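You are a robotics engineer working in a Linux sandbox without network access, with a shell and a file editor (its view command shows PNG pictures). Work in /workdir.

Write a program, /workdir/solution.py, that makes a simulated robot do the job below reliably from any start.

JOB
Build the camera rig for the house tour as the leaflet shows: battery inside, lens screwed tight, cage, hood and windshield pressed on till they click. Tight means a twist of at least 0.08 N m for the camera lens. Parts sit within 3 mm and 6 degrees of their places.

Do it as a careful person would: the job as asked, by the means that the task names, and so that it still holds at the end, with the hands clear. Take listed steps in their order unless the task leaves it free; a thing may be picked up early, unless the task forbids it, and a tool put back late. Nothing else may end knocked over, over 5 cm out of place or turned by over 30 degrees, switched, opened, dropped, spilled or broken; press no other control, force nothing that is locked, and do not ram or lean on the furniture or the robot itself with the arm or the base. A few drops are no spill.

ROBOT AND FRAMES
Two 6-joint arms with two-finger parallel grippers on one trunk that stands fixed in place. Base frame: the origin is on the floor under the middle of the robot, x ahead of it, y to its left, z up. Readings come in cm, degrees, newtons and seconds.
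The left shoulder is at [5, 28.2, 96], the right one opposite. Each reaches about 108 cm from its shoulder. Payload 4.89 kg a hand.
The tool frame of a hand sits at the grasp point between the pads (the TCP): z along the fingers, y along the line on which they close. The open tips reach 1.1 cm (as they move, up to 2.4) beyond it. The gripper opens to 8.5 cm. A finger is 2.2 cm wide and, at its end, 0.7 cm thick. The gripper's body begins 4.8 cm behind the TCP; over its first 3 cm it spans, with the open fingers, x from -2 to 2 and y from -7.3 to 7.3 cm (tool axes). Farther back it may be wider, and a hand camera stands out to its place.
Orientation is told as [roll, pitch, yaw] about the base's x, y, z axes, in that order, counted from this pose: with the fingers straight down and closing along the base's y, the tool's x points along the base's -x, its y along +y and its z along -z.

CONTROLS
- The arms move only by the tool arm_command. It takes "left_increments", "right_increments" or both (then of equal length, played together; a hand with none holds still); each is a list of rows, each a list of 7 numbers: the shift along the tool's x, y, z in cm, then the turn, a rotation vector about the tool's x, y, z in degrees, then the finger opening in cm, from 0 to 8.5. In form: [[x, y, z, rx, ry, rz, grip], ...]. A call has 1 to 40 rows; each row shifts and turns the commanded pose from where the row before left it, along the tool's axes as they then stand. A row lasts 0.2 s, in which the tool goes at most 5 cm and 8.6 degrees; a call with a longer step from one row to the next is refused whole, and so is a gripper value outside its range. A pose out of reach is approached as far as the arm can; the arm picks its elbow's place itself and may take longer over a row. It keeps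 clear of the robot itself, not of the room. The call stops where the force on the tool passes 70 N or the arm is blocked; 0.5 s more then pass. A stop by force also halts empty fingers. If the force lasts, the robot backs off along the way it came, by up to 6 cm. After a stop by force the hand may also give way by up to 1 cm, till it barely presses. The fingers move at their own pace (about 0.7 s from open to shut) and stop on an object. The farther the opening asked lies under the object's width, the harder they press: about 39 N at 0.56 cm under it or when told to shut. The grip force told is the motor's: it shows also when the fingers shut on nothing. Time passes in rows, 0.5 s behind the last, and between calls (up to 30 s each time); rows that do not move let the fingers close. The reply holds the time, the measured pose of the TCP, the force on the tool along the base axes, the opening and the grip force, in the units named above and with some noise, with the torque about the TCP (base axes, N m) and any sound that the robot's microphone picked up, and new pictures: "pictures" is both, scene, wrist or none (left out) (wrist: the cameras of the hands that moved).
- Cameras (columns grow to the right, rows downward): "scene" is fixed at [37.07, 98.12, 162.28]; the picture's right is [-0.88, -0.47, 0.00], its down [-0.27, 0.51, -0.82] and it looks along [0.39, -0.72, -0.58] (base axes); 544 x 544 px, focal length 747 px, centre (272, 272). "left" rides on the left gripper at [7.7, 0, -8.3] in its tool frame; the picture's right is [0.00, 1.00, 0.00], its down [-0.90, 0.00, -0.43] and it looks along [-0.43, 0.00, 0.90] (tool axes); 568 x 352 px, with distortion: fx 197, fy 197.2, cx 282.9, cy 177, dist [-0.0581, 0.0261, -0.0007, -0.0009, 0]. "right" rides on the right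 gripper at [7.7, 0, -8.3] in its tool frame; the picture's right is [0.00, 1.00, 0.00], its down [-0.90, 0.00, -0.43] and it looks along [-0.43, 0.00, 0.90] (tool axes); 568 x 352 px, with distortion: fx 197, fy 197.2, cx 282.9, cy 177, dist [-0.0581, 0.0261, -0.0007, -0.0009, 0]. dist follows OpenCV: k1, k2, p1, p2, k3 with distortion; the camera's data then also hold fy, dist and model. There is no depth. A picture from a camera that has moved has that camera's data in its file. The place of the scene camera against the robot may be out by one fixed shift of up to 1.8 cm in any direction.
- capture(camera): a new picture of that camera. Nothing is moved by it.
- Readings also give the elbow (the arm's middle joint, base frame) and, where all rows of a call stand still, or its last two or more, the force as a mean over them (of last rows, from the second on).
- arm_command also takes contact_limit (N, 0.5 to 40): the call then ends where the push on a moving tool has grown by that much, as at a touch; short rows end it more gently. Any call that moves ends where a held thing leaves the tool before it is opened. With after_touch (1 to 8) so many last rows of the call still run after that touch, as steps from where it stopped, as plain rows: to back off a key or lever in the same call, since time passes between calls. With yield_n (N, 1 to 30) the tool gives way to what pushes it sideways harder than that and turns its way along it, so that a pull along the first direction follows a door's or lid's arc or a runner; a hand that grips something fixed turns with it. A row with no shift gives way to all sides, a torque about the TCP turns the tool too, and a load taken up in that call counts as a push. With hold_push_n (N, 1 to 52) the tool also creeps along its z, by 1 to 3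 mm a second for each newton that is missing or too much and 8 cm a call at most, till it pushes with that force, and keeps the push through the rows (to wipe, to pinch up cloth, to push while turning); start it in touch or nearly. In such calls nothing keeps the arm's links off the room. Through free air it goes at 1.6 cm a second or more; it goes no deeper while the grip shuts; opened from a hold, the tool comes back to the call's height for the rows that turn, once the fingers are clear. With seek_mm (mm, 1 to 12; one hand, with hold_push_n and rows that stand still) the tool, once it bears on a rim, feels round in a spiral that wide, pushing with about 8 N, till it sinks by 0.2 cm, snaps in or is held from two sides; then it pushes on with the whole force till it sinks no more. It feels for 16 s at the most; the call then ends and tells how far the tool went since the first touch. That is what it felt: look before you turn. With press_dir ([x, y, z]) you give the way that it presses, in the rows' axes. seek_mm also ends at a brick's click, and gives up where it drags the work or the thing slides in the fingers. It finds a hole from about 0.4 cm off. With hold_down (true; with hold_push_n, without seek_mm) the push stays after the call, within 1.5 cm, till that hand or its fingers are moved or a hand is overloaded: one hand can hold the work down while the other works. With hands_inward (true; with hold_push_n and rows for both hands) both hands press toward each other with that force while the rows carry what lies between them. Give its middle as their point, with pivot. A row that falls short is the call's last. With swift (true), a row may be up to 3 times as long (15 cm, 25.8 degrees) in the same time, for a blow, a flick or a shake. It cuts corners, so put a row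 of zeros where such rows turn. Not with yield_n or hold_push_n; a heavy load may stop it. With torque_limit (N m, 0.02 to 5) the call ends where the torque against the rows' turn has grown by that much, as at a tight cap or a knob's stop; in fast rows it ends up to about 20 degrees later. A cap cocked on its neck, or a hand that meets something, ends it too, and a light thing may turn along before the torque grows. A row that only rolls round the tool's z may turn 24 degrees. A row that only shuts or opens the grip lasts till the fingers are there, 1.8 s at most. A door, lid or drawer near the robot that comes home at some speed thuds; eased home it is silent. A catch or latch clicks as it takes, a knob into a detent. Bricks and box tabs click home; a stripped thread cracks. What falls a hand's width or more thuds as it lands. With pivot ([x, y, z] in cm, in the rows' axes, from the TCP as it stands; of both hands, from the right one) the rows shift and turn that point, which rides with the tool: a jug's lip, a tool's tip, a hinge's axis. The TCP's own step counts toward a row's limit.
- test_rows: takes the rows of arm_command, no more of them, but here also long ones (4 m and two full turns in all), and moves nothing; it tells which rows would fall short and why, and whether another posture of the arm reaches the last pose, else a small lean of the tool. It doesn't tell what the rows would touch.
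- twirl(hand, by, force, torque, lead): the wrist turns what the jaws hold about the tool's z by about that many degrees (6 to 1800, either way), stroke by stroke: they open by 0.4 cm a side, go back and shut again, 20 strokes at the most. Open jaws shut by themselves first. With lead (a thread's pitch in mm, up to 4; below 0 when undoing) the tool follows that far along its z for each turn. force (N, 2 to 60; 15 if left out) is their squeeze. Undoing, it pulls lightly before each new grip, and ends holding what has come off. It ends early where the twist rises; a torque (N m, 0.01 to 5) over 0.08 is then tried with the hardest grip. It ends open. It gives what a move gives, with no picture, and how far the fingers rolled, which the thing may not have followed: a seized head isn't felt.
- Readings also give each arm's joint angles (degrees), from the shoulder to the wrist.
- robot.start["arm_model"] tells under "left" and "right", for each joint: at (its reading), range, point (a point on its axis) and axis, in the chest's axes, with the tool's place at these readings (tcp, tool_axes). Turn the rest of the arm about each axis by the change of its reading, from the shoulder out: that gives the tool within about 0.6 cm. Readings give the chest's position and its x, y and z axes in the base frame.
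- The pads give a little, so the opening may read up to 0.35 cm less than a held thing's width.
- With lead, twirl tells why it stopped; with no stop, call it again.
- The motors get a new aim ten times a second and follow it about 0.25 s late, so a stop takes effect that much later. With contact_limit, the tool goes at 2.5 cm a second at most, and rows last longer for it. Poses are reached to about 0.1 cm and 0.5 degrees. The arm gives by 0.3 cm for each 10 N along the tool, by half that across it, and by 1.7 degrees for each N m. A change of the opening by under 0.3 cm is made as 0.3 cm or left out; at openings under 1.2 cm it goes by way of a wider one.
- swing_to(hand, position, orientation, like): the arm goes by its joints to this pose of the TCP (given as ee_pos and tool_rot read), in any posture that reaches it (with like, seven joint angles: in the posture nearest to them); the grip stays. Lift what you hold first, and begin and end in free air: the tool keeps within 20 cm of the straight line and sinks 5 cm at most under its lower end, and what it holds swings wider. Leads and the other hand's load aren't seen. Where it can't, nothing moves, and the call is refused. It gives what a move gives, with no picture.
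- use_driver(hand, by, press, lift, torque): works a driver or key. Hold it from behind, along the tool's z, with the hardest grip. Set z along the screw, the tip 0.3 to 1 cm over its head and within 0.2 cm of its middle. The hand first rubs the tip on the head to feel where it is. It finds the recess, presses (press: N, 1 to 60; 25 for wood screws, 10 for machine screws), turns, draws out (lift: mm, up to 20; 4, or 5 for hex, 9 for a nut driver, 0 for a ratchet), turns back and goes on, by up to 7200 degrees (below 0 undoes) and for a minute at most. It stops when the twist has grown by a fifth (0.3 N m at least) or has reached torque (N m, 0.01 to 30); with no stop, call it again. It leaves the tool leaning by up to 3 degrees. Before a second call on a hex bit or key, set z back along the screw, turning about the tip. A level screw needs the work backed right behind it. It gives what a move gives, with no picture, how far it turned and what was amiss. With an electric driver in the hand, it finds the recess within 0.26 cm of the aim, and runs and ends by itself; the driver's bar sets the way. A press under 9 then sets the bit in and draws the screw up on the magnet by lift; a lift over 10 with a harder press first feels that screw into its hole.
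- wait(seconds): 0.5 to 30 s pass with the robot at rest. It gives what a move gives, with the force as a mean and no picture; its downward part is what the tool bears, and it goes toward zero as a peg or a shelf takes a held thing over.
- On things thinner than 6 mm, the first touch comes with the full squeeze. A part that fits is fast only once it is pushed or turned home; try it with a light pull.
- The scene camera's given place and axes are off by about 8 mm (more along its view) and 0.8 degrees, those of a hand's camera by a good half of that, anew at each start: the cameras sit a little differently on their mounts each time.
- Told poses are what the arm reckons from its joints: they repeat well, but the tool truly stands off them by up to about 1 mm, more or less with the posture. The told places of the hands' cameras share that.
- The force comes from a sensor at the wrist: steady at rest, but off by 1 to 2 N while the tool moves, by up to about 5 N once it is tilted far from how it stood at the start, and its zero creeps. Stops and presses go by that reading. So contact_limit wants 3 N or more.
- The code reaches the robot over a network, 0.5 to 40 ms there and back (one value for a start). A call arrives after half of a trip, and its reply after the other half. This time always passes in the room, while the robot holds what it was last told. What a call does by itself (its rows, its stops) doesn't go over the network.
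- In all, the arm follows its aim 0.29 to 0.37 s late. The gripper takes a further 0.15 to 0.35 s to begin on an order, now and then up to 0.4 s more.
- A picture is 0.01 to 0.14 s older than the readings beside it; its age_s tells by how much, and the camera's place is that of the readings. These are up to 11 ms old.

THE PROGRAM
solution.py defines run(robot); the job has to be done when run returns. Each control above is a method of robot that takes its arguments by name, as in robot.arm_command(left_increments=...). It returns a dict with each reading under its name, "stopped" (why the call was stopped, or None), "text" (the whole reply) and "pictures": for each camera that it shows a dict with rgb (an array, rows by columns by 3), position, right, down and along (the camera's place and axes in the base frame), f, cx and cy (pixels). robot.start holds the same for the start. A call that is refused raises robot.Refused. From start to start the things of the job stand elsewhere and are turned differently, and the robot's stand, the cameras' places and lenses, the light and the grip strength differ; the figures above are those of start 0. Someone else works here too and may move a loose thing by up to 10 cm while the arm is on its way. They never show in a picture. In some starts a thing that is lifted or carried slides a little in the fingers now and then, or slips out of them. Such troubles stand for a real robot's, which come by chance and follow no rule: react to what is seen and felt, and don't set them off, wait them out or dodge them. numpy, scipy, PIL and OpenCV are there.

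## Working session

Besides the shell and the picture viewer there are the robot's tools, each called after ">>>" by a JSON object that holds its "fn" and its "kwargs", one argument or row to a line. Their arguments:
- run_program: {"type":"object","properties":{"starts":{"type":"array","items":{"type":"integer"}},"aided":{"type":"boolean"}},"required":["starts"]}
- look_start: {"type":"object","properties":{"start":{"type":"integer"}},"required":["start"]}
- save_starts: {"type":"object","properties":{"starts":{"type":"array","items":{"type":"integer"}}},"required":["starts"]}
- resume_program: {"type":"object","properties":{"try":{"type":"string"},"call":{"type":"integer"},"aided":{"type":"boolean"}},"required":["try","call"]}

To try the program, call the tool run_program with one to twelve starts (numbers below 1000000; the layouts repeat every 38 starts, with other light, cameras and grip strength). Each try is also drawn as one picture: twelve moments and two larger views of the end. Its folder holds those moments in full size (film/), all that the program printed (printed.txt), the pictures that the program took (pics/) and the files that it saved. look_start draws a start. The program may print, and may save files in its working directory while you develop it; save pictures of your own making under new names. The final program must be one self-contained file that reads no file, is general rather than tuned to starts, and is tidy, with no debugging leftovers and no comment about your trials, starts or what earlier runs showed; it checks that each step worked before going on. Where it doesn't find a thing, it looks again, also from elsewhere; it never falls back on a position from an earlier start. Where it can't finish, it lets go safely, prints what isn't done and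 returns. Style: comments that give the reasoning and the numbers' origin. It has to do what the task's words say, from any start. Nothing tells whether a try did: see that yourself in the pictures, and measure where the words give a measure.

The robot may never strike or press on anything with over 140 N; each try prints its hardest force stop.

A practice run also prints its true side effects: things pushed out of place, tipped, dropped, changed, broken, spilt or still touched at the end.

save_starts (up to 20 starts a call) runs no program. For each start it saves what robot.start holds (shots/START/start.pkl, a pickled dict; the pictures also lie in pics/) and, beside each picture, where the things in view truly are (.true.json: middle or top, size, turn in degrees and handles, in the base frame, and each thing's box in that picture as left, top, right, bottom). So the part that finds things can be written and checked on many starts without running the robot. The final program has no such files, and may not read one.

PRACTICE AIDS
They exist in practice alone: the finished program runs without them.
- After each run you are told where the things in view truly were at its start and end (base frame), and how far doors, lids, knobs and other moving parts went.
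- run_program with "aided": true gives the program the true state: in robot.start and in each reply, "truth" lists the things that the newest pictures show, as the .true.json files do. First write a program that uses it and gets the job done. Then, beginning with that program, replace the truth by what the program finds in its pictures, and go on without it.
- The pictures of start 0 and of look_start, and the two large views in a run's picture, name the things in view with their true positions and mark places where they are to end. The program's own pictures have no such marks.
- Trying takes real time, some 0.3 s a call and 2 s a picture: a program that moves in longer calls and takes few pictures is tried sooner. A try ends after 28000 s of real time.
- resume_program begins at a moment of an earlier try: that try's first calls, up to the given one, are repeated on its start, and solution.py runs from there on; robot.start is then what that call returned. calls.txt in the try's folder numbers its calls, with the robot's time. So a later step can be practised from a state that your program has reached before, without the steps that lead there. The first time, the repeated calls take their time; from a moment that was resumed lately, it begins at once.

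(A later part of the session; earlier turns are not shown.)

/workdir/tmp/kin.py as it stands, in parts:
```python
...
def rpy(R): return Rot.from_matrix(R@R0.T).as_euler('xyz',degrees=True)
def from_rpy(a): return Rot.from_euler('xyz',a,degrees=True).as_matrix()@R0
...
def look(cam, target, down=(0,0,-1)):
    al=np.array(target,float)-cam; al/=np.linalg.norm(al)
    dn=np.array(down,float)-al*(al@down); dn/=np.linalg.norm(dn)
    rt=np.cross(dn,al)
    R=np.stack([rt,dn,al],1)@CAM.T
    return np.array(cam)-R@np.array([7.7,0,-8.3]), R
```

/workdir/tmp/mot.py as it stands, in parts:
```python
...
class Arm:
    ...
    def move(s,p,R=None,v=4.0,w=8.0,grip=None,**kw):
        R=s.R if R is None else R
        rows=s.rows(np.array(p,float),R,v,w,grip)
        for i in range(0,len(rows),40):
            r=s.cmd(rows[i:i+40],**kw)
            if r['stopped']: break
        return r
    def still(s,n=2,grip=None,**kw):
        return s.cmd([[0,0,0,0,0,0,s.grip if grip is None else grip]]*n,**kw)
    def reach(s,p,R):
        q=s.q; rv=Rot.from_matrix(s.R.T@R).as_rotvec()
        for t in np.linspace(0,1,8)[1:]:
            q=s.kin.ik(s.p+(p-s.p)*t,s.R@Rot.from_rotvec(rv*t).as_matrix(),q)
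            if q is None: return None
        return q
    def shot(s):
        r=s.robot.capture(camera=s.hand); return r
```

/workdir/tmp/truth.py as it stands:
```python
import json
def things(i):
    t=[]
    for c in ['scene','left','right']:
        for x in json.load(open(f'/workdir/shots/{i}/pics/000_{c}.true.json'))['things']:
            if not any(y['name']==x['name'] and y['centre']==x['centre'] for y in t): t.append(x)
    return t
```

```bash
cd /workdir; cat > solution.py <<'E'
import sys; sys.path.insert(0,'/workdir/tmp')
from mot import *
def run(robot):
    A={h:Arm(robot,h) for h in ('left','right')}
    c=np.array([109.7,0.5,87.3]); up=np.array([19.3,0,26.5]); up/=np.linalg.norm(up); n=np.array([-up[2],0,up[0]])
    for h,ys,sg in (('left',(15,5),1),('right',(-5,-15),-1)):
        a=A[h]; p0,R0_=a.p.copy(),a.R.copy()
        a.move(a.p+[0,0,5])
        first=True
        for u in (8,-2,-11):
            for y in ys:
                t=c+up*u+np.array([0,y,0])
                d=n+(0.55 if u<-5 else 0)*up+np.array([0,sg*.15,0]); d/=np.linalg.norm(d)
                for roll in (0.5,-0.5):
                    p,R=look(t+d*15,t-up*1.,down=(0,roll,-1))
                    if first:
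                        R1=from_rpy([0,0,-sg*90]); 
                        a.move(np.array([72,sg*20,108]),R1)
                    q=a.reach(p,R); print(h,u,y,p.round(1),rpy(R).round(),q)
                    if q is not None: break
                if q is None: continue
                if first: a.move(p+[-8,0,3],R)
                first=False
                r=a.move(p,R); r=a.still(2,pictures='wrist')
                print(r['stopped'],(a.p-p).round(2),(rpy(a.R)-rpy(R)).round(2),r['pictures'].keys())
                if h not in r['pictures']: a.shot()
        a.move(a.p+[-10,0,12]); a.move(np.array([72,sg*20,108]),R1); a.move(p0,R0_)
E
```

```text
(no output)
```

>>> {"fn": "run_program", "kwargs": {
  "starts": [18]
}}

```text
start 18: the program ran to its end; ended at 58 s after 35 calls; force stops 0; side effects: none; picture: runs/006_start18/film.png
truly, at the start (base frame, cm): tripod grip middle [67.7, 4.1, 79.0], turned 140.0 degrees; battery pack middle [92.9, 19.8, 77.9], turned 31.0 degrees; video camera middle [67.5, 26.2, 76.2], turned 8.0 degrees; video light middle [70.5, -4.9, 76.7], turned 13.0 degrees; light filter middle [71.9, -32.4, 77.4], turned -89.0 degrees; microphone middle [94.9, -28.9, 78.0], turned -76.0 degrees; camera cage middle [95.7, 34.6, 77.4], turned 55.0 degrees; camera lens middle [66.5, -37.6, 75.9], turned -38.0 degrees; lens hood middle [88.9, -31.3, 75.8], turned 10.0 degrees; foam windshield middle [95.7, -18.8, 76.9], turned -82.0 degrees; parts board middle [78.8, -24.7, 75.2], turned -89.0 degrees; parts board middle [83.3, 30.6, 75.0], turned -90.0 degrees
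truly, at the end (base frame, cm): tripod grip middle [66.6, 5.0, 79.0], turned 149.0 degrees; battery pack middle [92.9, 19.8, 77.9], turned 31.0 degrees; video camera middle [67.5, 26.2, 76.2], turned 8.0 degrees; video light middle [70.1, -5.4, 76.7], turned -5.0 degrees; light filter middle [71.9, -32.4, 77.4], turned -89.0 degrees; microphone middle [94.9, -28.9, 78.0], turned -76.0 degrees; camera cage middle [95.7, 34.6, 77.4], turned 55.0 degrees; camera lens middle [66.5, -37.6, 75.9], turned -38.0 degrees; lens hood middle [88.9, -31.3, 75.8], turned 10.0 degrees; foam windshield middle [95.7, -18.8, 76.9], turned -82.0 degrees; parts board middle [78.8, -24.7, 75.2], turned -89.0 degrees; parts board middle [83.3, 30.6, 75.0], turned -90.0 degrees
left 8 15 [109.1  18.2  93.4] [-54.  61.  98.] None
left 8 15 [108.5  14.6  93.5] [  56.   58. -116.] [  10.89591137   84.22120738   19.09544151  175.37279657  104.00190477
 -148.15563189]
None [ 0.13 -0.03 -0.04] [-0.21 -0.04 -0.27] dict_keys(['left'])
left 8 5 [109.1   8.2  93.4] [-54.  61.  98.] None
left 8 5 [108.5   4.6  93.5] [  56.   58. -116.] None
left -2 15 [103.2  18.2  85.3] [-54.  61.  98.] None
left -2 15 [102.6  14.6  85.4] [  56.   58. -116.] [  11.71506906   78.97141535   43.355037    194.31772517  104.78105272
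 -147.89455909]
None [-0.05  0.03  0.03] [-0.21 -0.04 -0.27] dict_keys(['left'])
left -2 5 [103.2   8.2  85.3] [-54.  61.  98.] None
left -2 5 [102.6   4.6  85.4] [  56.   58. -116.] [  18.62745659   87.93286205   23.49953407  182.71253057  111.34205524
 -145.60449611]
None [-0.06  0.03  0.01] [0.49 0.26 0.33] dict_keys(['left'])
left -11 15 [99.4 19.  80.9] [-20.  41. 109.] None
left -11 15 [98.6 13.7 81.3] [  25.   34. -123.] [  13.87068279   69.52266391   46.55270079  152.83673125  109.61883745
 -123.80174143]
None [ 0.09 -0.06 -0.04] [ 0.07 -0.31  0.28] dict_keys(['left'])
left -11 5 [99.4  9.  80.9] [-20.  41. 109.] None
left -11 5 [98.6  3.7 81.3] [  25.   34. -123.] [  20.29787896   78.10454534   27.93323764  140.7422084   113.37500981
 -118.19480851]
None [-0.13  0.02 -0.06] [-0.03 -0.01  0.08] dict_keys(['left'])
right 8 -5 [108.5  -3.6  93.5] [-56.  58. 116.] None
right 8 -5 [109.1  -7.2  93.4] [ 54.  61. -98.] None
right 8 -15 [108.5 -13.6  93.5] [-56.  58. 116.] [  11.5597073    85.72076413   15.94793714  173.66983863  104.63410589
 -147.94646332]
None [0.06 0.   0.05] [-0.49  0.06 -0.43] dict_keys(['right'])
right -2 -5 [102.6  -3.6  85.4] [-56.  58. 116.] [  19.2781941    89.50283065   20.12099998  180.81797777  111.95903545
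 -145.38141693]
None [-0.03 -0.03 -0.01] [-0.49  0.06 -0.43] dict_keys(['right'])
right -2 -15 [102.6 -13.6  85.4] [-56.  58. 116.] [  12.42437753   79.58602206   41.97797406  193.49317538  105.45630347
 -147.66922331]
None [0.04 0.   0.01] [ 0.31 -0.04  0.37] dict_keys(['right'])
right -11 -5 [98.6 -2.7 81.3] [-25.  34. 123.] [  20.90298901   79.46177592   25.03912457  138.98448719  113.71803917
 -117.65160336]
None [-0.    0.   -0.01] [-0.17  0.09  0.22] dict_keys(['right'])
right -11 -15 [ 98.6 -12.7  81.3] [-25.  34. 123.] [  14.53101205   70.14519147   45.18902858  151.90111029  110.01264845
 -123.238984  ]
None [-0.06 -0.01  0.01] [ 0.43 -0.01  0.02] dict_keys(['right'])
```

```bash
cd /workdir; cat > tmp/cam.py <<'E'
import numpy as np, cv2, json
def load(f):
    d=json.load(open(f.replace('.png','.json'))); d['rgb']=cv2.imread(f)[:,:,::-1].copy(); return d
def project(d,P):
    R=np.array([d['right'],d['down'],d['along']]); X=(P-np.array(d['position']))@R.T
    x=X[...,0]/X[...,2]; y=X[...,1]/X[...,2]
    if 'dist' in d:
        k1,k2,p1,p2,k3=d['dist']; r2=x*x+y*y; f=1+k1*r2+k2*r2*r2
        x,y=x*f+2*p1*x*y+p2*(r2+2*x*x), y*f+p1*(r2+2*y*y)+2*p2*x*y
    return np.stack([d['f']*x+d['cx'],d.get('fy',d['f'])*y+d['cy']],-1)
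E
python3 - <<'E'
import sys; sys.path.insert(0,'/workdir/tmp')
from cam import *
import glob
c=np.array([109.7,0.5,87.3]); up=np.array([19.3,0,26.5]); up/=np.linalg.norm(up)
fs=sorted(glob.glob('/workdir/runs/006_start18/pics/*.png'))[3:]
print(fs)
T=[(8,15),(-2,15),(-2,5),(-11,15),(-11,5),(8,-15),(-2,-5),(-2,-15),(-11,-5),(-11,-15)]
out=[]
for f,(u,y) in zip(fs,T):
    d=load(f); yy,uu=np.meshgrid(np.linspace(y+11,y-11,800),np.linspace(u+7,u-7,510))
    P=c+uu[...,None]*up+yy[...,None]*np.array([0,1,0])
    m=project(d,P).astype(np.float32)
    out.append(cv2.remap(d['rgb'],m[...,0],m[...,1],cv2.INTER_CUBIC))
cv2.imwrite('/workdir/tmp/a.png',np.vstack([np.hstack([out[0],out[5]]),np.hstack([out[1],out[7]]),np.hstack([out[4],out[9]])])[:,:,::-1])
E
```

```text
['/workdir/runs/006_start18/pics/007_left.png', '/workdir/runs/006_start18/pics/010_left.png', '/workdir/runs/006_start18/pics/012_left.png', '/workdir/runs/006_start18/pics/015_left.png', '/workdir/runs/006_start18/pics/017_left.png', '/workdir/runs/006_start18/pics/031_right.png', '/workdir/runs/006_start18/pics/033_right.png', '/workdir/runs/006_start18/pics/036_right.png', '/workdir/runs/006_start18/pics/038_right.png', '/workdir/runs/006_start18/pics/041_right.png']
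```

View /workdir/tmp/a.png

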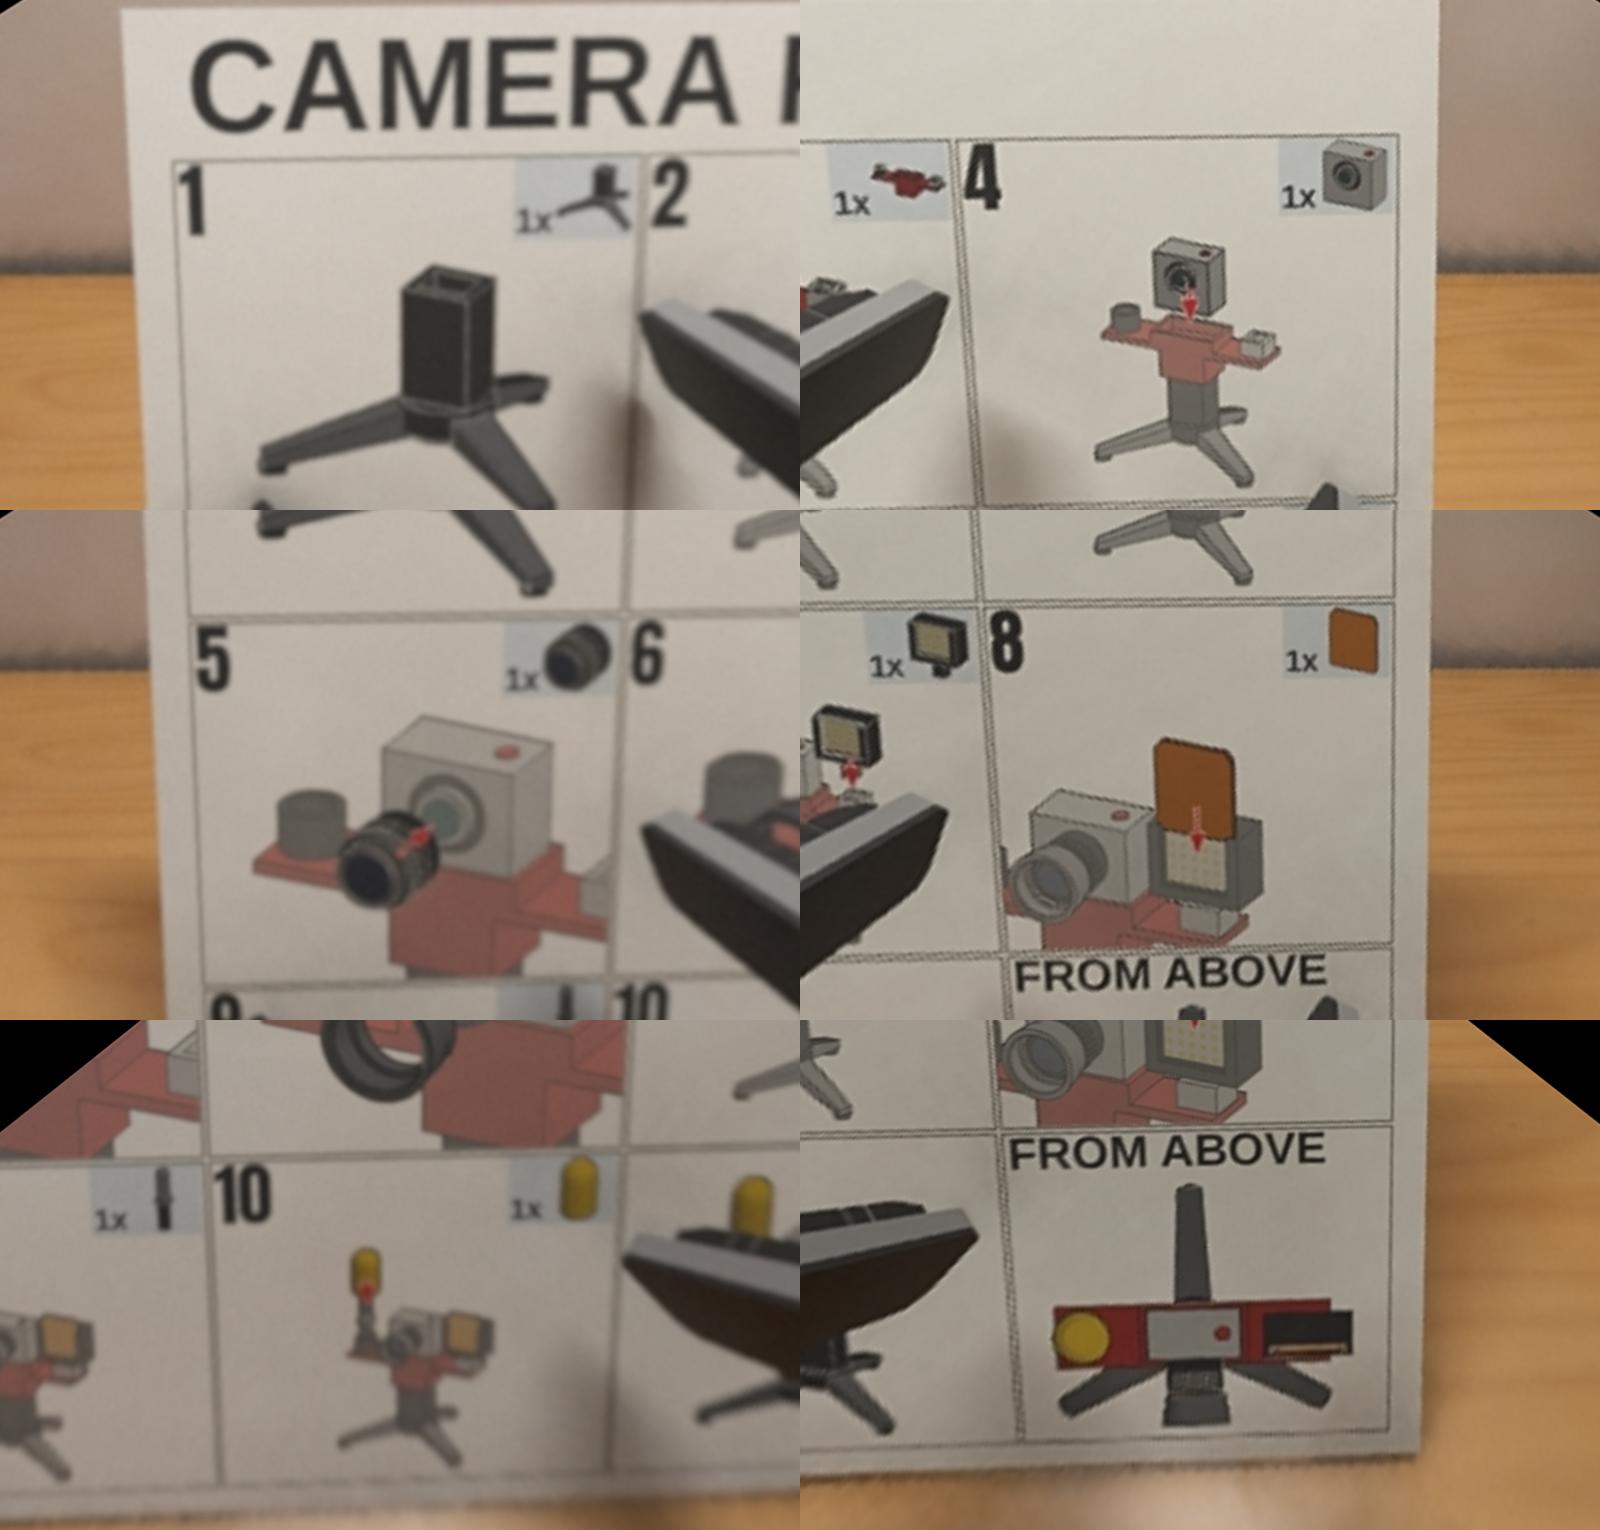

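```bash
cd /workdir; python3 - <<'E'
import sys; sys.path.insert(0,'/workdir/tmp')
from cam import *
import glob
c=np.array([109.7,0.5,87.3]); up=np.array([19.3,0,26.5]); up/=np.linalg.norm(up)
fs=sorted(glob.glob('/workdir/runs/006_start18/pics/*.png'))[3:]
out=[]
for k,u,y in [(2,8,5),(6,8,-5),(2,-2,5),(6,-2,-5),(3,-11,15),(8,-11,-5)]:
    d=load(fs[k]); yy,uu=np.meshgrid(np.linspace(y+6,y-6,500),np.linspace(u+6,u-6,500))
    P=c+uu[...,None]*up+yy[...,None]*np.array([0,1,0])
    m=project(d,P).astype(np.float32)
    out.append(cv2.remap(d['rgb'],m[...,0],m[...,1],cv2.INTER_CUBIC))
cv2.imwrite('/workdir/tmp/a.png',np.vstack([np.hstack(out[:3]),np.hstack(out[3:])])[:,:,::-1])
E
cat > solution.py <<'E'
import sys; sys.path.insert(0,'/workdir/tmp')
from mot import *
import json
def run(robot):
    A={h:Arm(robot,h) for h in ('left','right')}
    T={t['name']:t for t in robot.start['truth']}
    log=[]
    for h,names in (('left',['tripod grip','battery pack','video camera','camera cage']),('right',['video light','light filter','microphone','camera lens','lens hood','foam windshield'])):
        a=A[h]; p0,R0_=a.p.copy(),a.R.copy(); sg=1 if h=='left' else -1
        a.move(np.array([60,sg*25,100]))
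        for n in names:
            c=np.array(T[n]['centre']); top=T[n]['foot_top_z'][1]
            for yaw,back in ((0,1),(75,8),(150,8),(-150,9),(-75,8),(0,9)):
                R=from_rpy([0,0,yaw]); z=(85.5 if n=='tripod grip' else 84.5)+2
                cam=c*[1,1,0]+[0,0,z+8.3]+R[:,0]*back
                p=cam-R@[7.7,0,-8.3]
                q=a.reach(p,R)
                if q is None: print(n,yaw,'no'); continue
                rows=a.rows(p,R,w=8.4)
                r=a.move(p,R,w=8.4); r=a.still(1,pictures='wrist')
                log.append((n,yaw))
        a.move(a.p+[-5,0,12]); a.move(p0,R0_)
    json.dump(log,open('log.json','w'))
E
```

```text
(no output)
```

View /workdir/tmp/a.png

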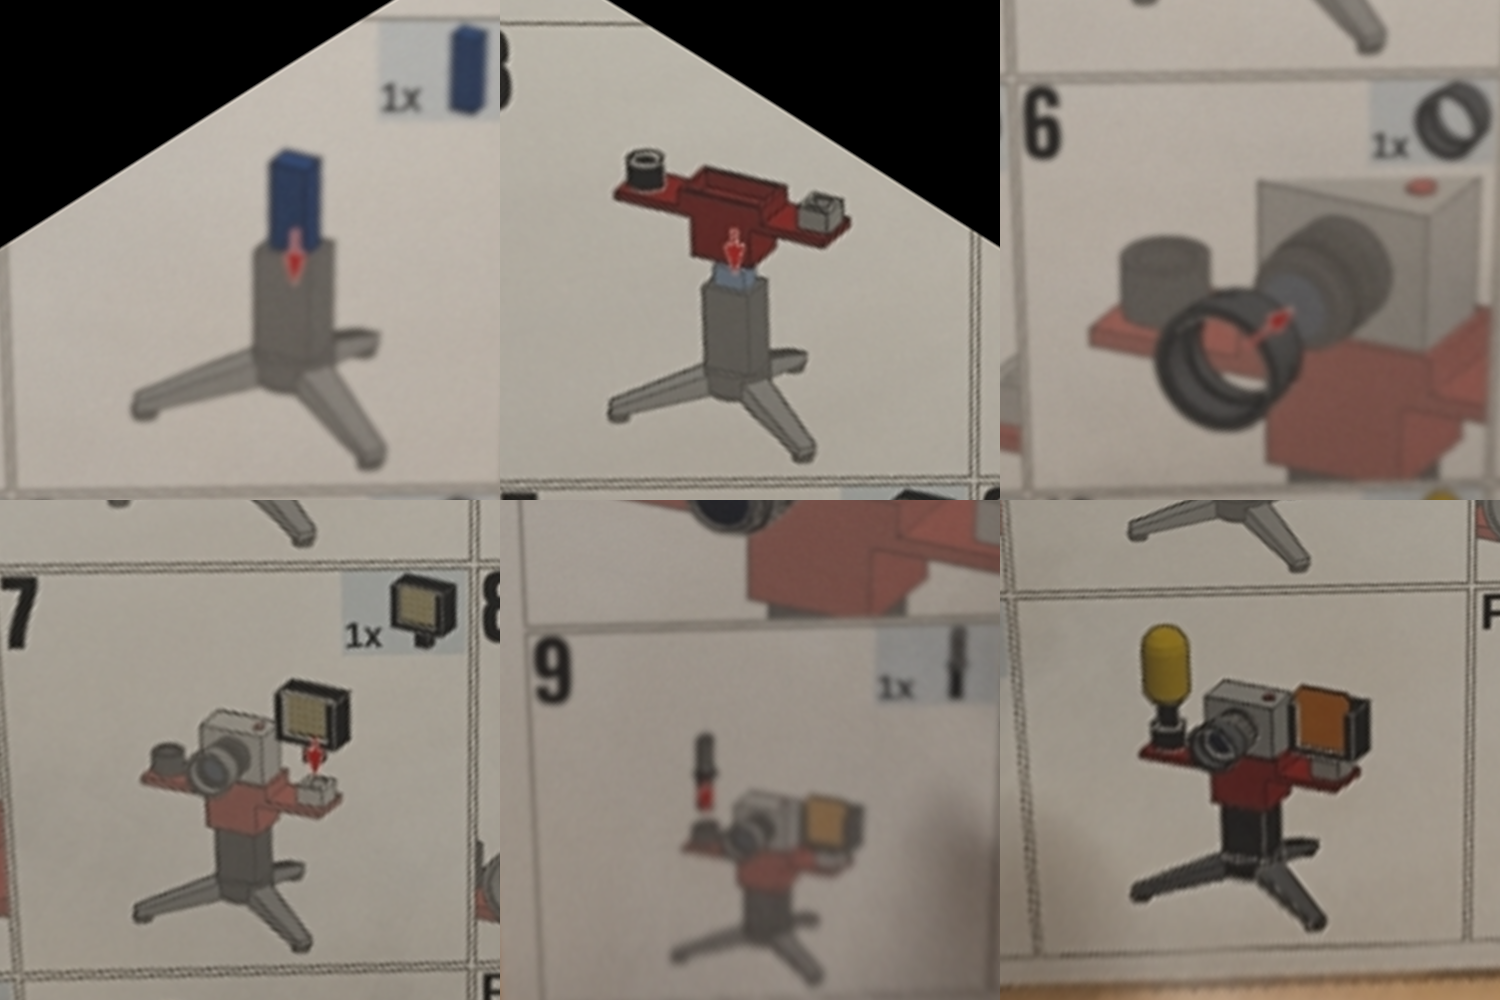

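```bash
cd /workdir; cat > solution.py <<'E'
import sys; sys.path.insert(0,'/workdir/tmp')
from mot import *
import json
def run(robot):
    A={h:Arm(robot,h) for h in ('left','right')}
    T={t['name']:t for t in robot.start['truth']}
    log=[]
    for h,names in (('left',['tripod grip','battery pack','video camera','camera cage']),('right',['video light','light filter','microphone','camera lens','lens hood','foam windshield'])):
        a=A[h]; p0,R0_=a.p.copy(),a.R.copy(); sg=1 if h=='left' else -1
        a.move(np.array([60,sg*25,100]))
        for yaw,back in ((140,8),(70,8),(0,9),(0,1),(-70,8),(-140,8)):
            for n in names:
                c=np.array(T[n]['centre']); top=T[n]['foot_top_z'][1]
                R=from_rpy([0,0,yaw]); z=(87 if h=='left' else 86)
                cam=c*[1,1,0]+[0,0,z+8.3]+R[:,0]*back
                p=cam-R@[7.7,0,-8.3]
                q=a.reach(p,R)
                if q is None: print(n,yaw,'no'); continue
                r=a.move(p,R,w=8.4); r=a.still(1,pictures='wrist')
                log.append((n,yaw))
        a.move(a.p+[-5,0,12]); a.move(p0,R0_)
    json.dump(log,open('log.json','w'))
E
```

```text
(no output)
```

>>> {"fn": "run_program", "kwargs": {
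  "starts": [20,14],
  "aided": true
}}

```text
start 20: the program ran to its end; ended at 170 s after 112 calls; force stops 0; side effects: none; picture: runs/007_start20/film.png
truly, at the start (base frame, cm): tripod grip middle [73.6, -1.4, 79.0], turned 4.0 degrees; battery pack middle [66.5, 22.9, 77.1], turned 16.0 degrees; video camera middle [88.2, 22.5, 76.6], turned 80.0 degrees; video light middle [90.2, -21.1, 78.0], turned 129.0 degrees; light filter middle [70.1, -31.3, 77.4], turned -99.0 degrees; microphone middle [74.5, -18.2, 78.8], turned 49.0 degrees; camera cage middle [92.1, 40.5, 77.4], turned -154.0 degrees; camera lens middle [77.0, -13.5, 76.3], turned 5.0 degrees; lens hood middle [65.6, -17.5, 75.5], turned -7.0 degrees; foam windshield middle [95.1, -18.3, 76.9], turned -91.0 degrees; parts board middle [82.7, 31.9, 75.0], turned -90.0 degrees; parts board middle [78.3, -25.0, 75.2], turned -99.0 degrees
truly, at the end (base frame, cm): tripod grip middle [73.6, -1.4, 79.0], turned 4.0 degrees; battery pack middle [66.5, 22.9, 77.1], turned 16.0 degrees; video camera middle [88.2, 22.5, 76.6], turned 80.0 degrees; video light middle [90.2, -21.1, 78.0], turned 129.0 degrees; light filter middle [70.1, -31.3, 77.4], turned -99.0 degrees; microphone middle [74.5, -18.2, 78.8], turned 49.0 degrees; camera cage middle [92.1, 40.5, 77.4], turned -154.0 degrees; camera lens middle [77.0, -13.5, 76.3], turned 5.0 degrees; lens hood middle [65.6, -17.5, 75.5], turned -7.0 degrees; foam windshield middle [95.1, -18.3, 76.9], turned -91.0 degrees; parts board middle [82.7, 31.9, 75.0], turned -90.0 degrees; parts board middle [78.3, -25.0, 75.2], turned -99.0 degrees
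camera cage 0 no
foam windshield 140 no
foam windshield 70 no
video light 0 no
foam windshield 0 no
foam windshield -70 no
foam windshield -140 no

start 14: the program ran to its end; ended at 162 s after 108 calls; force stops 0; side effects: none; picture: runs/007_start14/film.png
truly, at the start (base frame, cm): tripod grip middle [75.2, 0.4, 79.0], turned 152.0 degrees; battery pack middle [97.2, 31.5, 74.9], turned 71.0 degrees; video camera middle [70.9, 35.9, 76.6], turned 172.0 degrees; video light middle [96.3, -27.3, 77.2], turned 75.0 degrees; light filter middle [73.9, -33.0, 77.4], turned -90.0 degrees; microphone middle [91.0, -25.6, 78.8], turned -54.0 degrees; camera cage middle [77.3, 20.8, 77.4], turned 156.0 degrees; camera lens middle [66.1, -16.9, 75.5], turned 29.0 degrees; lens hood middle [77.2, -20.2, 75.8], turned 116.0 degrees; foam windshield middle [84.1, -30.4, 77.6], turned -161.0 degrees; parts board middle [81.0, -25.5, 75.2], turned -90.0 degrees; parts board middle [79.0, 32.9, 75.0], turned -111.0 degrees
truly, at the end (base frame, cm): tripod grip middle [75.2, 0.4, 79.0], turned 152.0 degrees; battery pack middle [97.2, 31.5, 74.9], turned 71.0 degrees; video camera middle [70.9, 35.9, 76.6], turned 172.0 degrees; video light middle [96.3, -27.3, 77.2], turned 75.0 degrees; light filter middle [73.9, -33.0, 77.4], turned -90.0 degrees; microphone middle [91.0, -25.6, 78.8], turned -54.0 degrees; camera cage middle [77.3, 20.8, 77.4], turned 156.0 degrees; camera lens middle [66.1, -16.9, 75.5], turned 29.0 degrees; lens hood middle [77.2, -20.2, 75.8], turned 116.0 degrees; foam windshield middle [84.1, -30.4, 77.6], turned -161.0 degrees; parts board middle [81.0, -25.5, 75.2], turned -90.0 degrees; parts board middle [79.0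, 32.9, 75.0], turned -111.0 degrees
battery pack 140 no
battery pack 70 no
battery pack 0 no
battery pack -70 no
battery pack -140 no
video light 140 no
video light 0 no
microphone 0 no
video light -140 no
```

```bash
cd /workdir; ls runs/007_start20 runs/007_start20/pics | head -20; cat > tmp/crops.py <<'E'
import sys; sys.path.insert(0,'/workdir/tmp')
from cam import *
from truth import things
import glob
def virtual(d,c,half,n=380,up=np.array([0,0,1.])):
    al=c-np.array(d['position']); D=np.linalg.norm(al); al/=D
    dn=-up+al*(al@up)
    if np.linalg.norm(dn)<0.2: dn=np.array(d['down'])-al*(al@np.array(d['down']))
    dn/=np.linalg.norm(dn); rt=np.cross(dn,al)
    u,v=np.meshgrid(np.linspace(-half,half,n),np.linspace(-half,half,n))
    m=project(d,c+u[...,None]*rt+v[...,None]*dn).astype(np.float32)
    im=cv2.remap(d['rgb'],m[...,0],m[...,1],cv2.INTER_CUBIC)
    return (255*(im/255.)**0.7).astype(np.uint8)
def sheet(run,st,names,out,n=260):
    log=json.load(open(run+'/log.json')); fs=[f for f in sorted(glob.glob(run+'/pics/*.png'))[3:]]
    T={t['name']:t for t in things(st)}; rows=[]
    for nm in names:
        ims=[virtual(load(f),np.array(T[nm]['centre']),max(T[nm]['size'])*.5+1.2,n) for f,(a,y) in zip(fs,log) if a==nm]
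        ims+= [np.zeros((n,n,3),np.uint8)]*(6-len(ims))
        rows.append(np.hstack(ims))
    cv2.imwrite(out,np.vstack(rows)[:,:,::-1])
if __name__=='__main__':
    sheet('/workdir/runs/007_start20',20,['tripod grip','battery pack','video camera','camera cage'],'/workdir/tmp/a.png',300)
    sheet('/workdir/runs/007_start14',14,['video light','light filter','microphone','camera lens','lens hood','foam windshield'],'/workdir/tmp/b.png')
E
python3 tmp/crops.py
```

```text
runs/007_start20:
calls.txt
film
film.png
log.json
pics
printed.txt
solution.py

runs/007_start20/pics:
000_left.json
000_left.png
000_right.json
000_right.png
000_scene.json
000_scene.png
004_left.json
004_left.png
006_left.json
006_left.png
```

View /workdir/tmp/a.png

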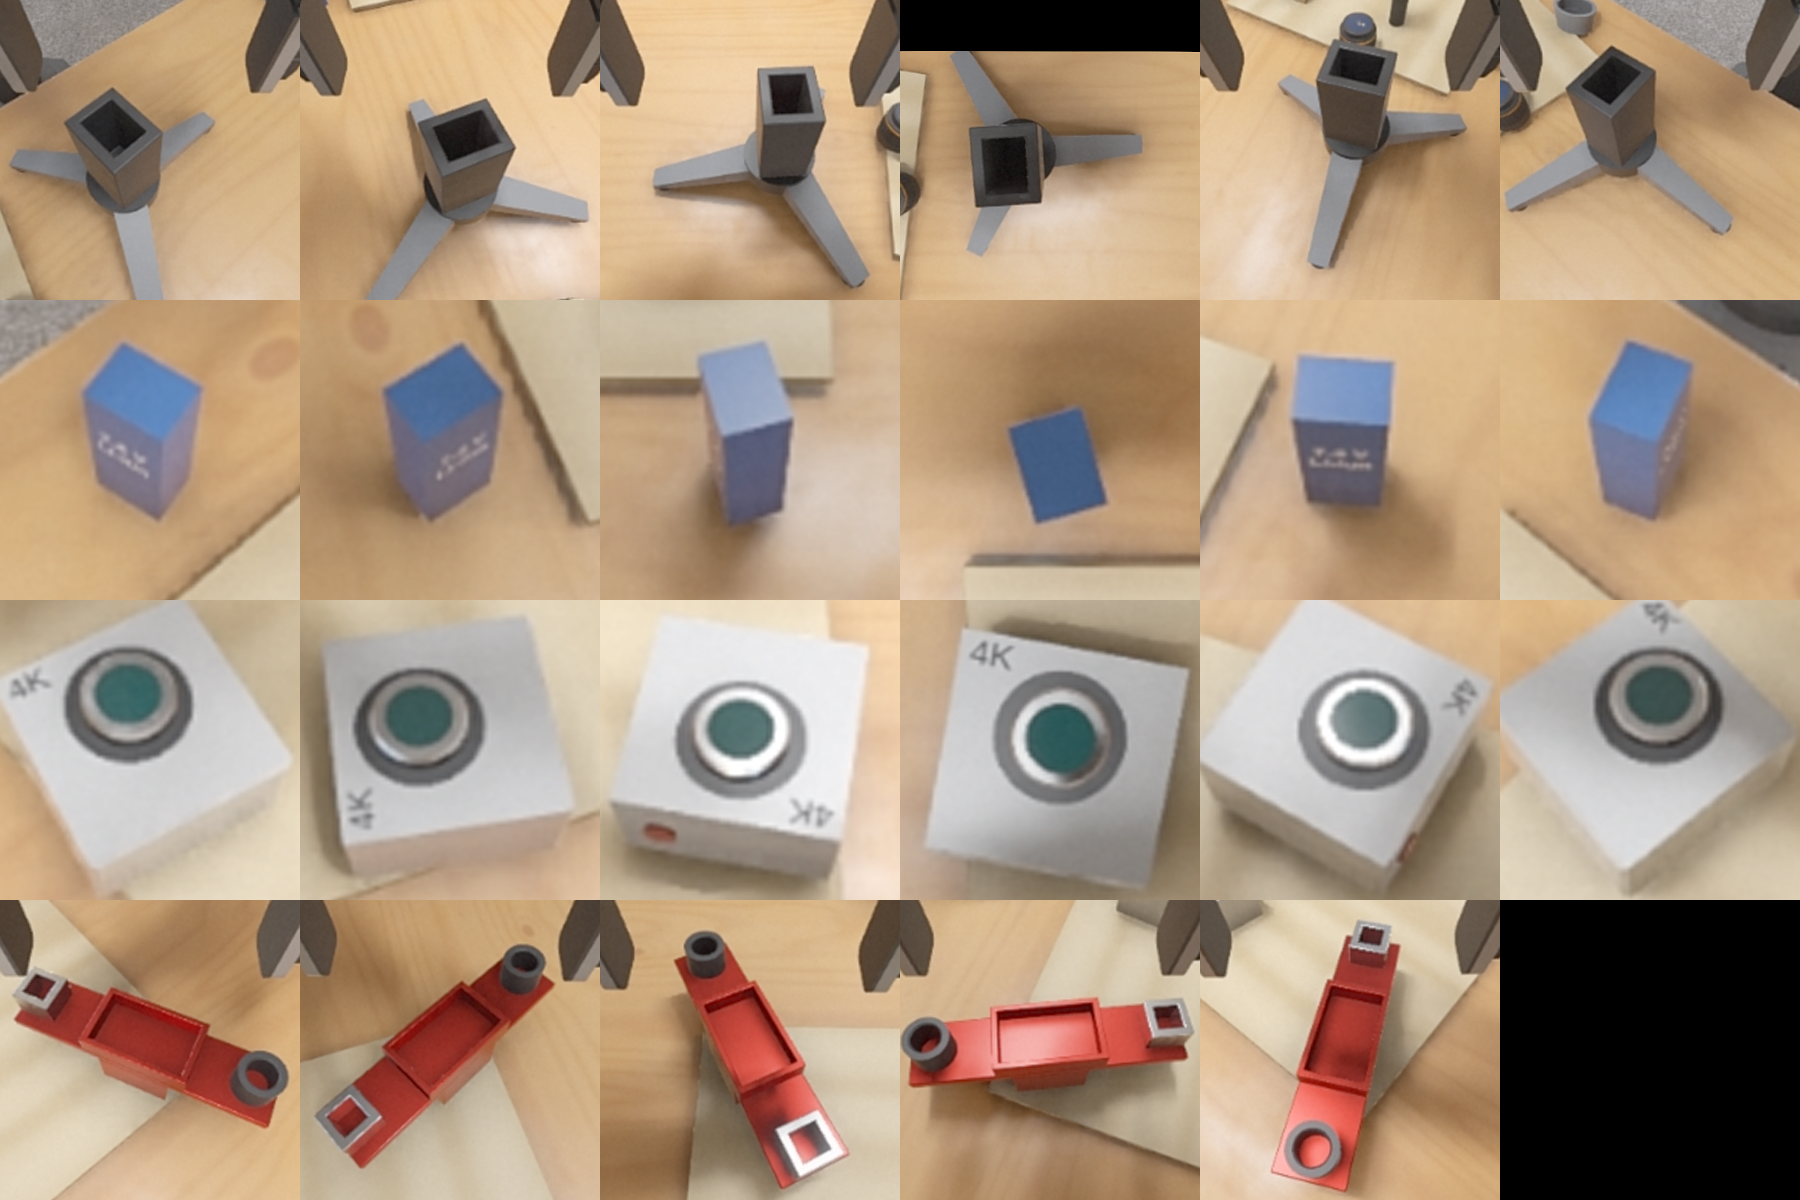

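View /workdir/tmp/b.png

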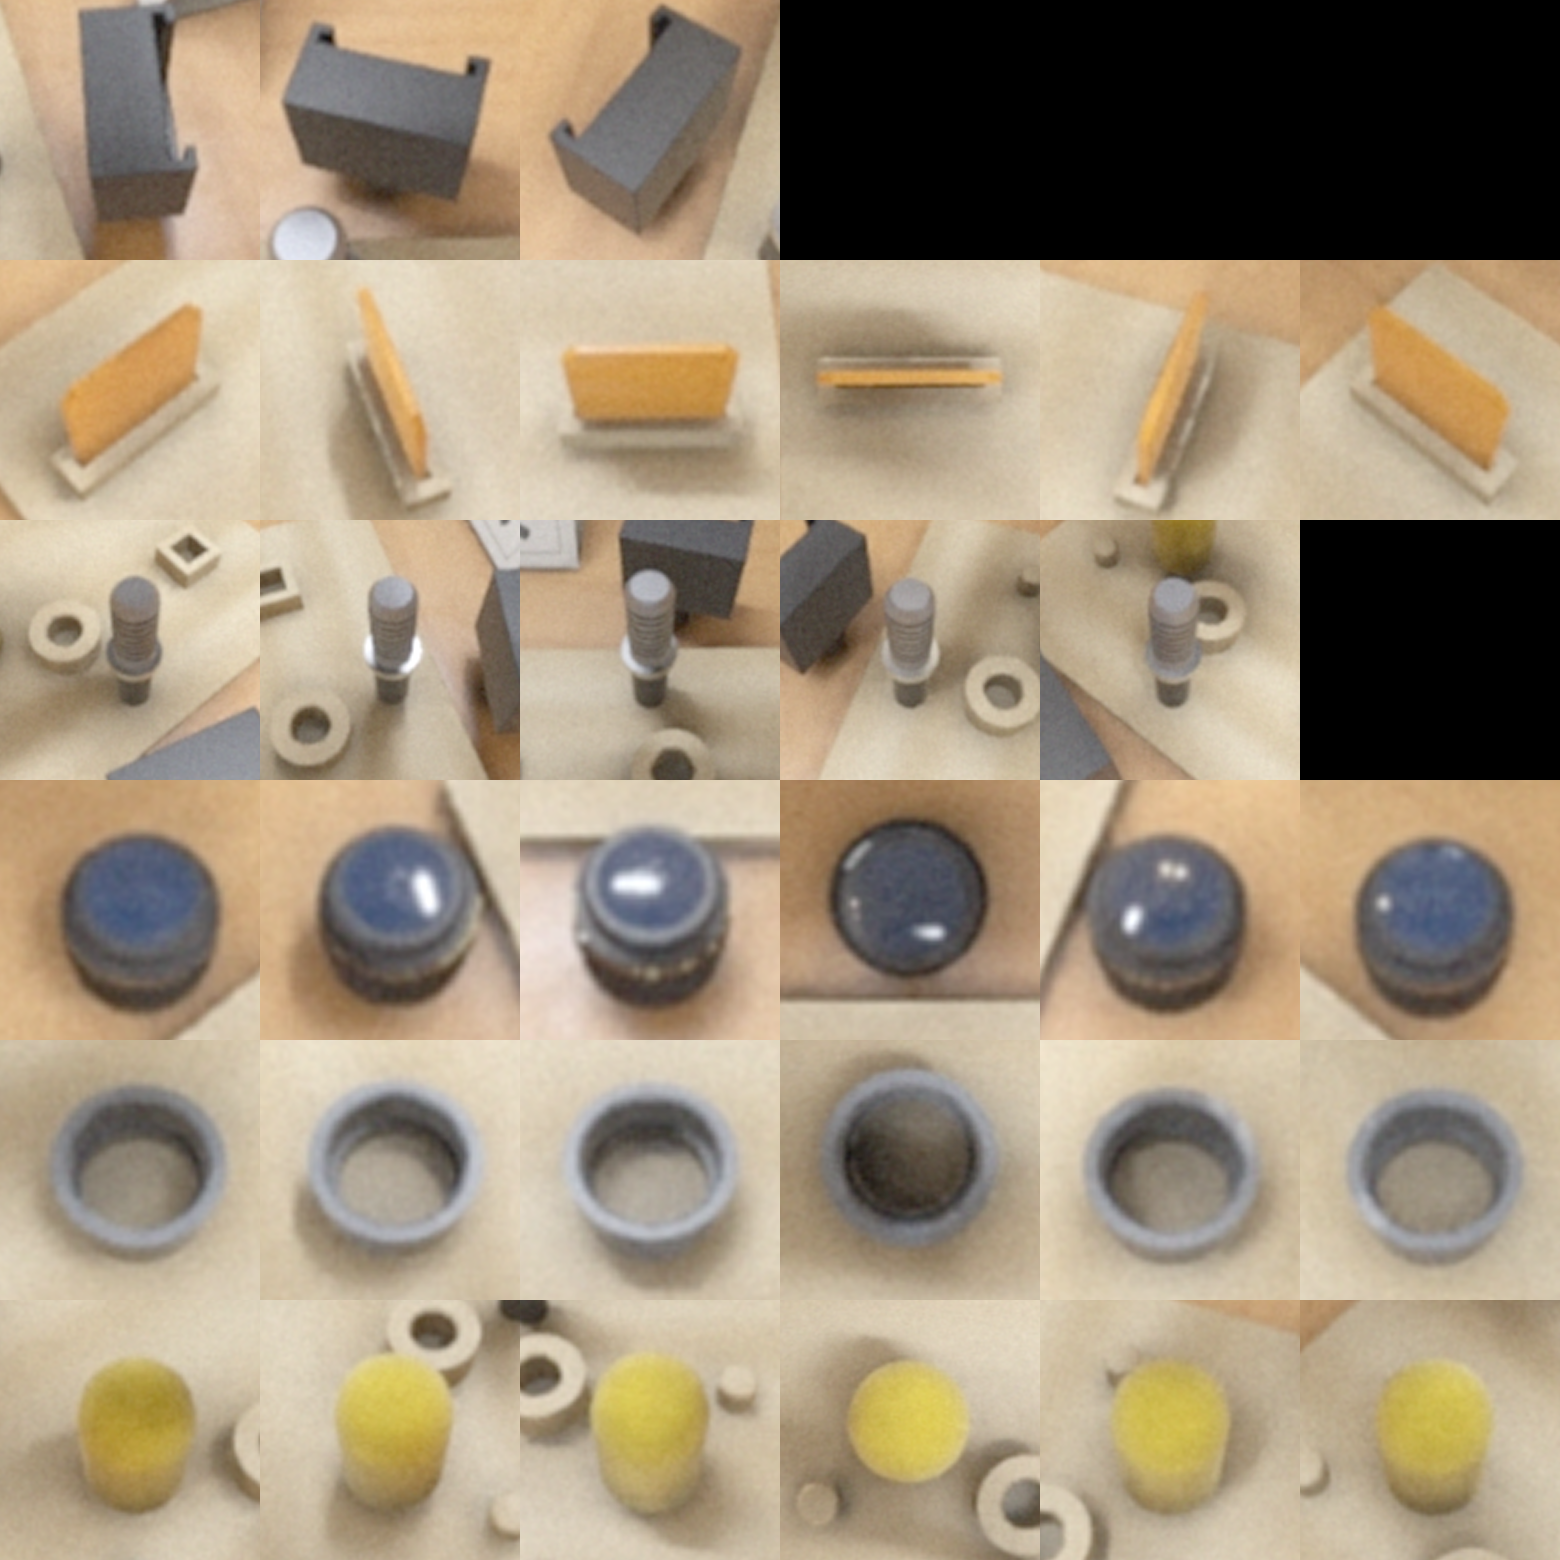

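```bash
cd /workdir; cat > tmp/ba.py <<'E'
import sys; sys.path.insert(0,'/workdir/tmp')
from cam import *
import glob, pickle
from scipy.spatial.transform import Rotation as Rot
from scipy.optimize import least_squares
def orth(R):
    u,_,v=np.linalg.svd(R); return u@v
def tracks(ds):
    sift=cv2.SIFT_create(contrastThreshold=0.008)
    F=[]
    for d in ds:
        g=cv2.cvtColor(d['rgb'],cv2.COLOR_RGB2GRAY)
        m=np.full(g.shape,255,np.uint8); m[285:]=0; m[205:,:215]=0; m[205:,350:]=0
        k,de=sift.detectAndCompute(g,m)
        p=np.array([x.pt for x in k])-0.25
        K=np.array([[d['f'],0,d['cx']],[0,d['fy'],d['cy']],[0,0,1]])
        n=cv2.undistortPointsIter(p[:,None],K,np.array(d['dist']),None,None,(3,30,1e-9))[:,0]
        F.append((n,de))
    bf=cv2.BFMatcher(); M=[]
    for i in range(len(ds)):
        for j in range(i):
            ms=[a for a,b in bf.knnMatch(F[i][1],F[j][1],k=2) if a.distance<0.7*b.distance]
            if len(ms)<8: continue
            M+=[(i,j,*F[i][0][a.queryIdx],*F[j][0][a.trainIdx]) for a in ms]
    return np.array(M)
def solve(ds,M,free=False,intr=False,x0=None):
    Rs=np.array([orth(np.array([d['right'],d['down'],d['along']]).T) for d in ds]); Ps=np.array([d['position'] for d in ds])
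    I,Jx=M[:,0].astype(int),M[:,1].astype(int); n=len(ds)
    def poses(x):
        R=Rs@Rot.from_rotvec(np.radians(x[3:6])).as_matrix(); P=Ps+Rs@x[:3]
        if free:
            e=x[10:].reshape(n,6); P=P+e[:,:3]; R=Rot.from_rotvec(np.radians(e[:,3:])).as_matrix()@R
        return R,P
    def res(x,sel):
        R,P=poses(x)
        def ray(m):
            if intr: m=(m+x[7:9]/197)*(1+x[6]/100+x[9]/100*(m**2).sum(1,keepdims=True))
            return np.c_[m,np.ones(len(m))]
        a=np.einsum('nij,nj->ni',R[I[sel]],ray(M[sel,2:4])); b=np.einsum('nij,nj->ni',R[Jx[sel]],ray(M[sel,4:6]))
        t=P[I[sel]]-P[Jx[sel]]
        la=np.einsum('nji,nj->ni',R[I[sel]],np.cross(b,t)); lb=np.einsum('nji,nj->ni',R[Jx[sel]],np.cross(t,a))
        r=197*(np.cross(a,b)*t).sum(1)/np.sqrt((la[:,:2]**2).sum(1)+(lb[:,:2]**2).sum(1))
        pr=np.r_[x[:6]*0.1,x[6:10]*0.01]
        if free: pr=np.r_[pr,(x[10:].reshape(n,6)/[.05,.05,.05,.05,.05,.05]*0.3).ravel()]
        return np.r_[r,pr]
    x=np.zeros(10+(6*n if free else 0))
    if x0 is not None: x[:10]=x0[:10]
    al=np.ones(len(M),bool)
    for th in ((12,3,1.2) if x0 is None else (1.2,)):
        sel=np.abs(res(x,al)[:len(M)])<th
        x=least_squares(res,x,args=(sel,),loss='soft_l1',f_scale=th/4,max_nfev=15).x
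    r=res(x,sel)[:sel.sum()]
    return x,sel.sum(),np.median(np.abs(r))
if __name__=='__main__':
    np.set_printoptions(precision=3,suppress=True,linewidth=150)
    for run in sys.argv[1:]:
        cal={}
        for h in ('left','right'):
            ds=[load(f) for f in sorted(glob.glob(f'{run}/pics/*_{h}.png'))]
            M=tracks(ds); x,n,e=solve(ds,M); print(run,h,len(M),n,e,x[:6])
            cal[h]=x[:6]
            x2,n,e=solve(ds,M,intr=True,x0=x); print('  intr',n,e,x2[:10])
            x2,n,e=solve(ds,M,free=True,x0=x); print('  free',n,e,x2[:6],x2[10:].reshape(-1,6).std(0))
        pickle.dump(cal,open(run+'/cal.pkl','wb'))
E
time python3 tmp/ba.py runs/007_start20 runs/007_start14
```

```text
runs/007_start20 left 3291 1285 0.16319182326336412 [-0.188  0.688 -1.969 -0.221 -0.018 -0.127]
  intr 1285 0.14640627315001117 [-0.206 -0.164 -0.262 -0.202 -0.092 -0.144 -0.039  0.494  0.244 -0.082]
  free 1285 0.12938727934586572 [-0.191 -0.182 -0.162 -0.23   0.031 -0.18 ] [0.027 0.024 0.041 0.024 0.023 0.021]
runs/007_start20 right 7172 3658 0.151194419758527 [0.041 0.289 0.258 0.779 0.339 0.196]
  intr 3664 0.14786067178514983 [ 0.036 -0.009  0.872  0.946  0.298  0.201 -0.041  0.244  0.775 -0.03 ]
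  free 3664 0.12245202134103178 [0.043 0.077 0.724 0.779 0.351 0.223] [0.021 0.022 0.041 0.022 0.027 0.036]
runs/007_start14 left 2601 1243 0.10158750871238685 [-0.029  1.82  -3.302  0.311 -0.102  0.162]
  intr 1245 0.0951807849895899 [-0.033  2.329 -4.373  0.434 -0.118  0.148  0.208  0.107  0.779  0.05 ]
  free 1245 0.08396740606439386 [-0.047  0.281  0.007  0.328 -0.079  0.122] [0.024 0.022 0.032 0.021 0.023 0.019]
runs/007_start14 right 6938 2842 0.20735375783274185 [ 0.069  0.973 -1.363 -0.324  0.037  0.08 ]
  intr 2854 0.19364281234184288 [ 0.07   1.199 -1.911 -0.259  0.034  0.058 -0.598  0.042  0.191 -0.044]
  free 2854 0.1612609494775939 [ 0.077 -0.114  0.936 -0.315  0.027  0.073] [0.027 0.025 0.033 0.025 0.03  0.031]
real	0m22.765s
user	0m39.729s
sys	0m0.710s
```

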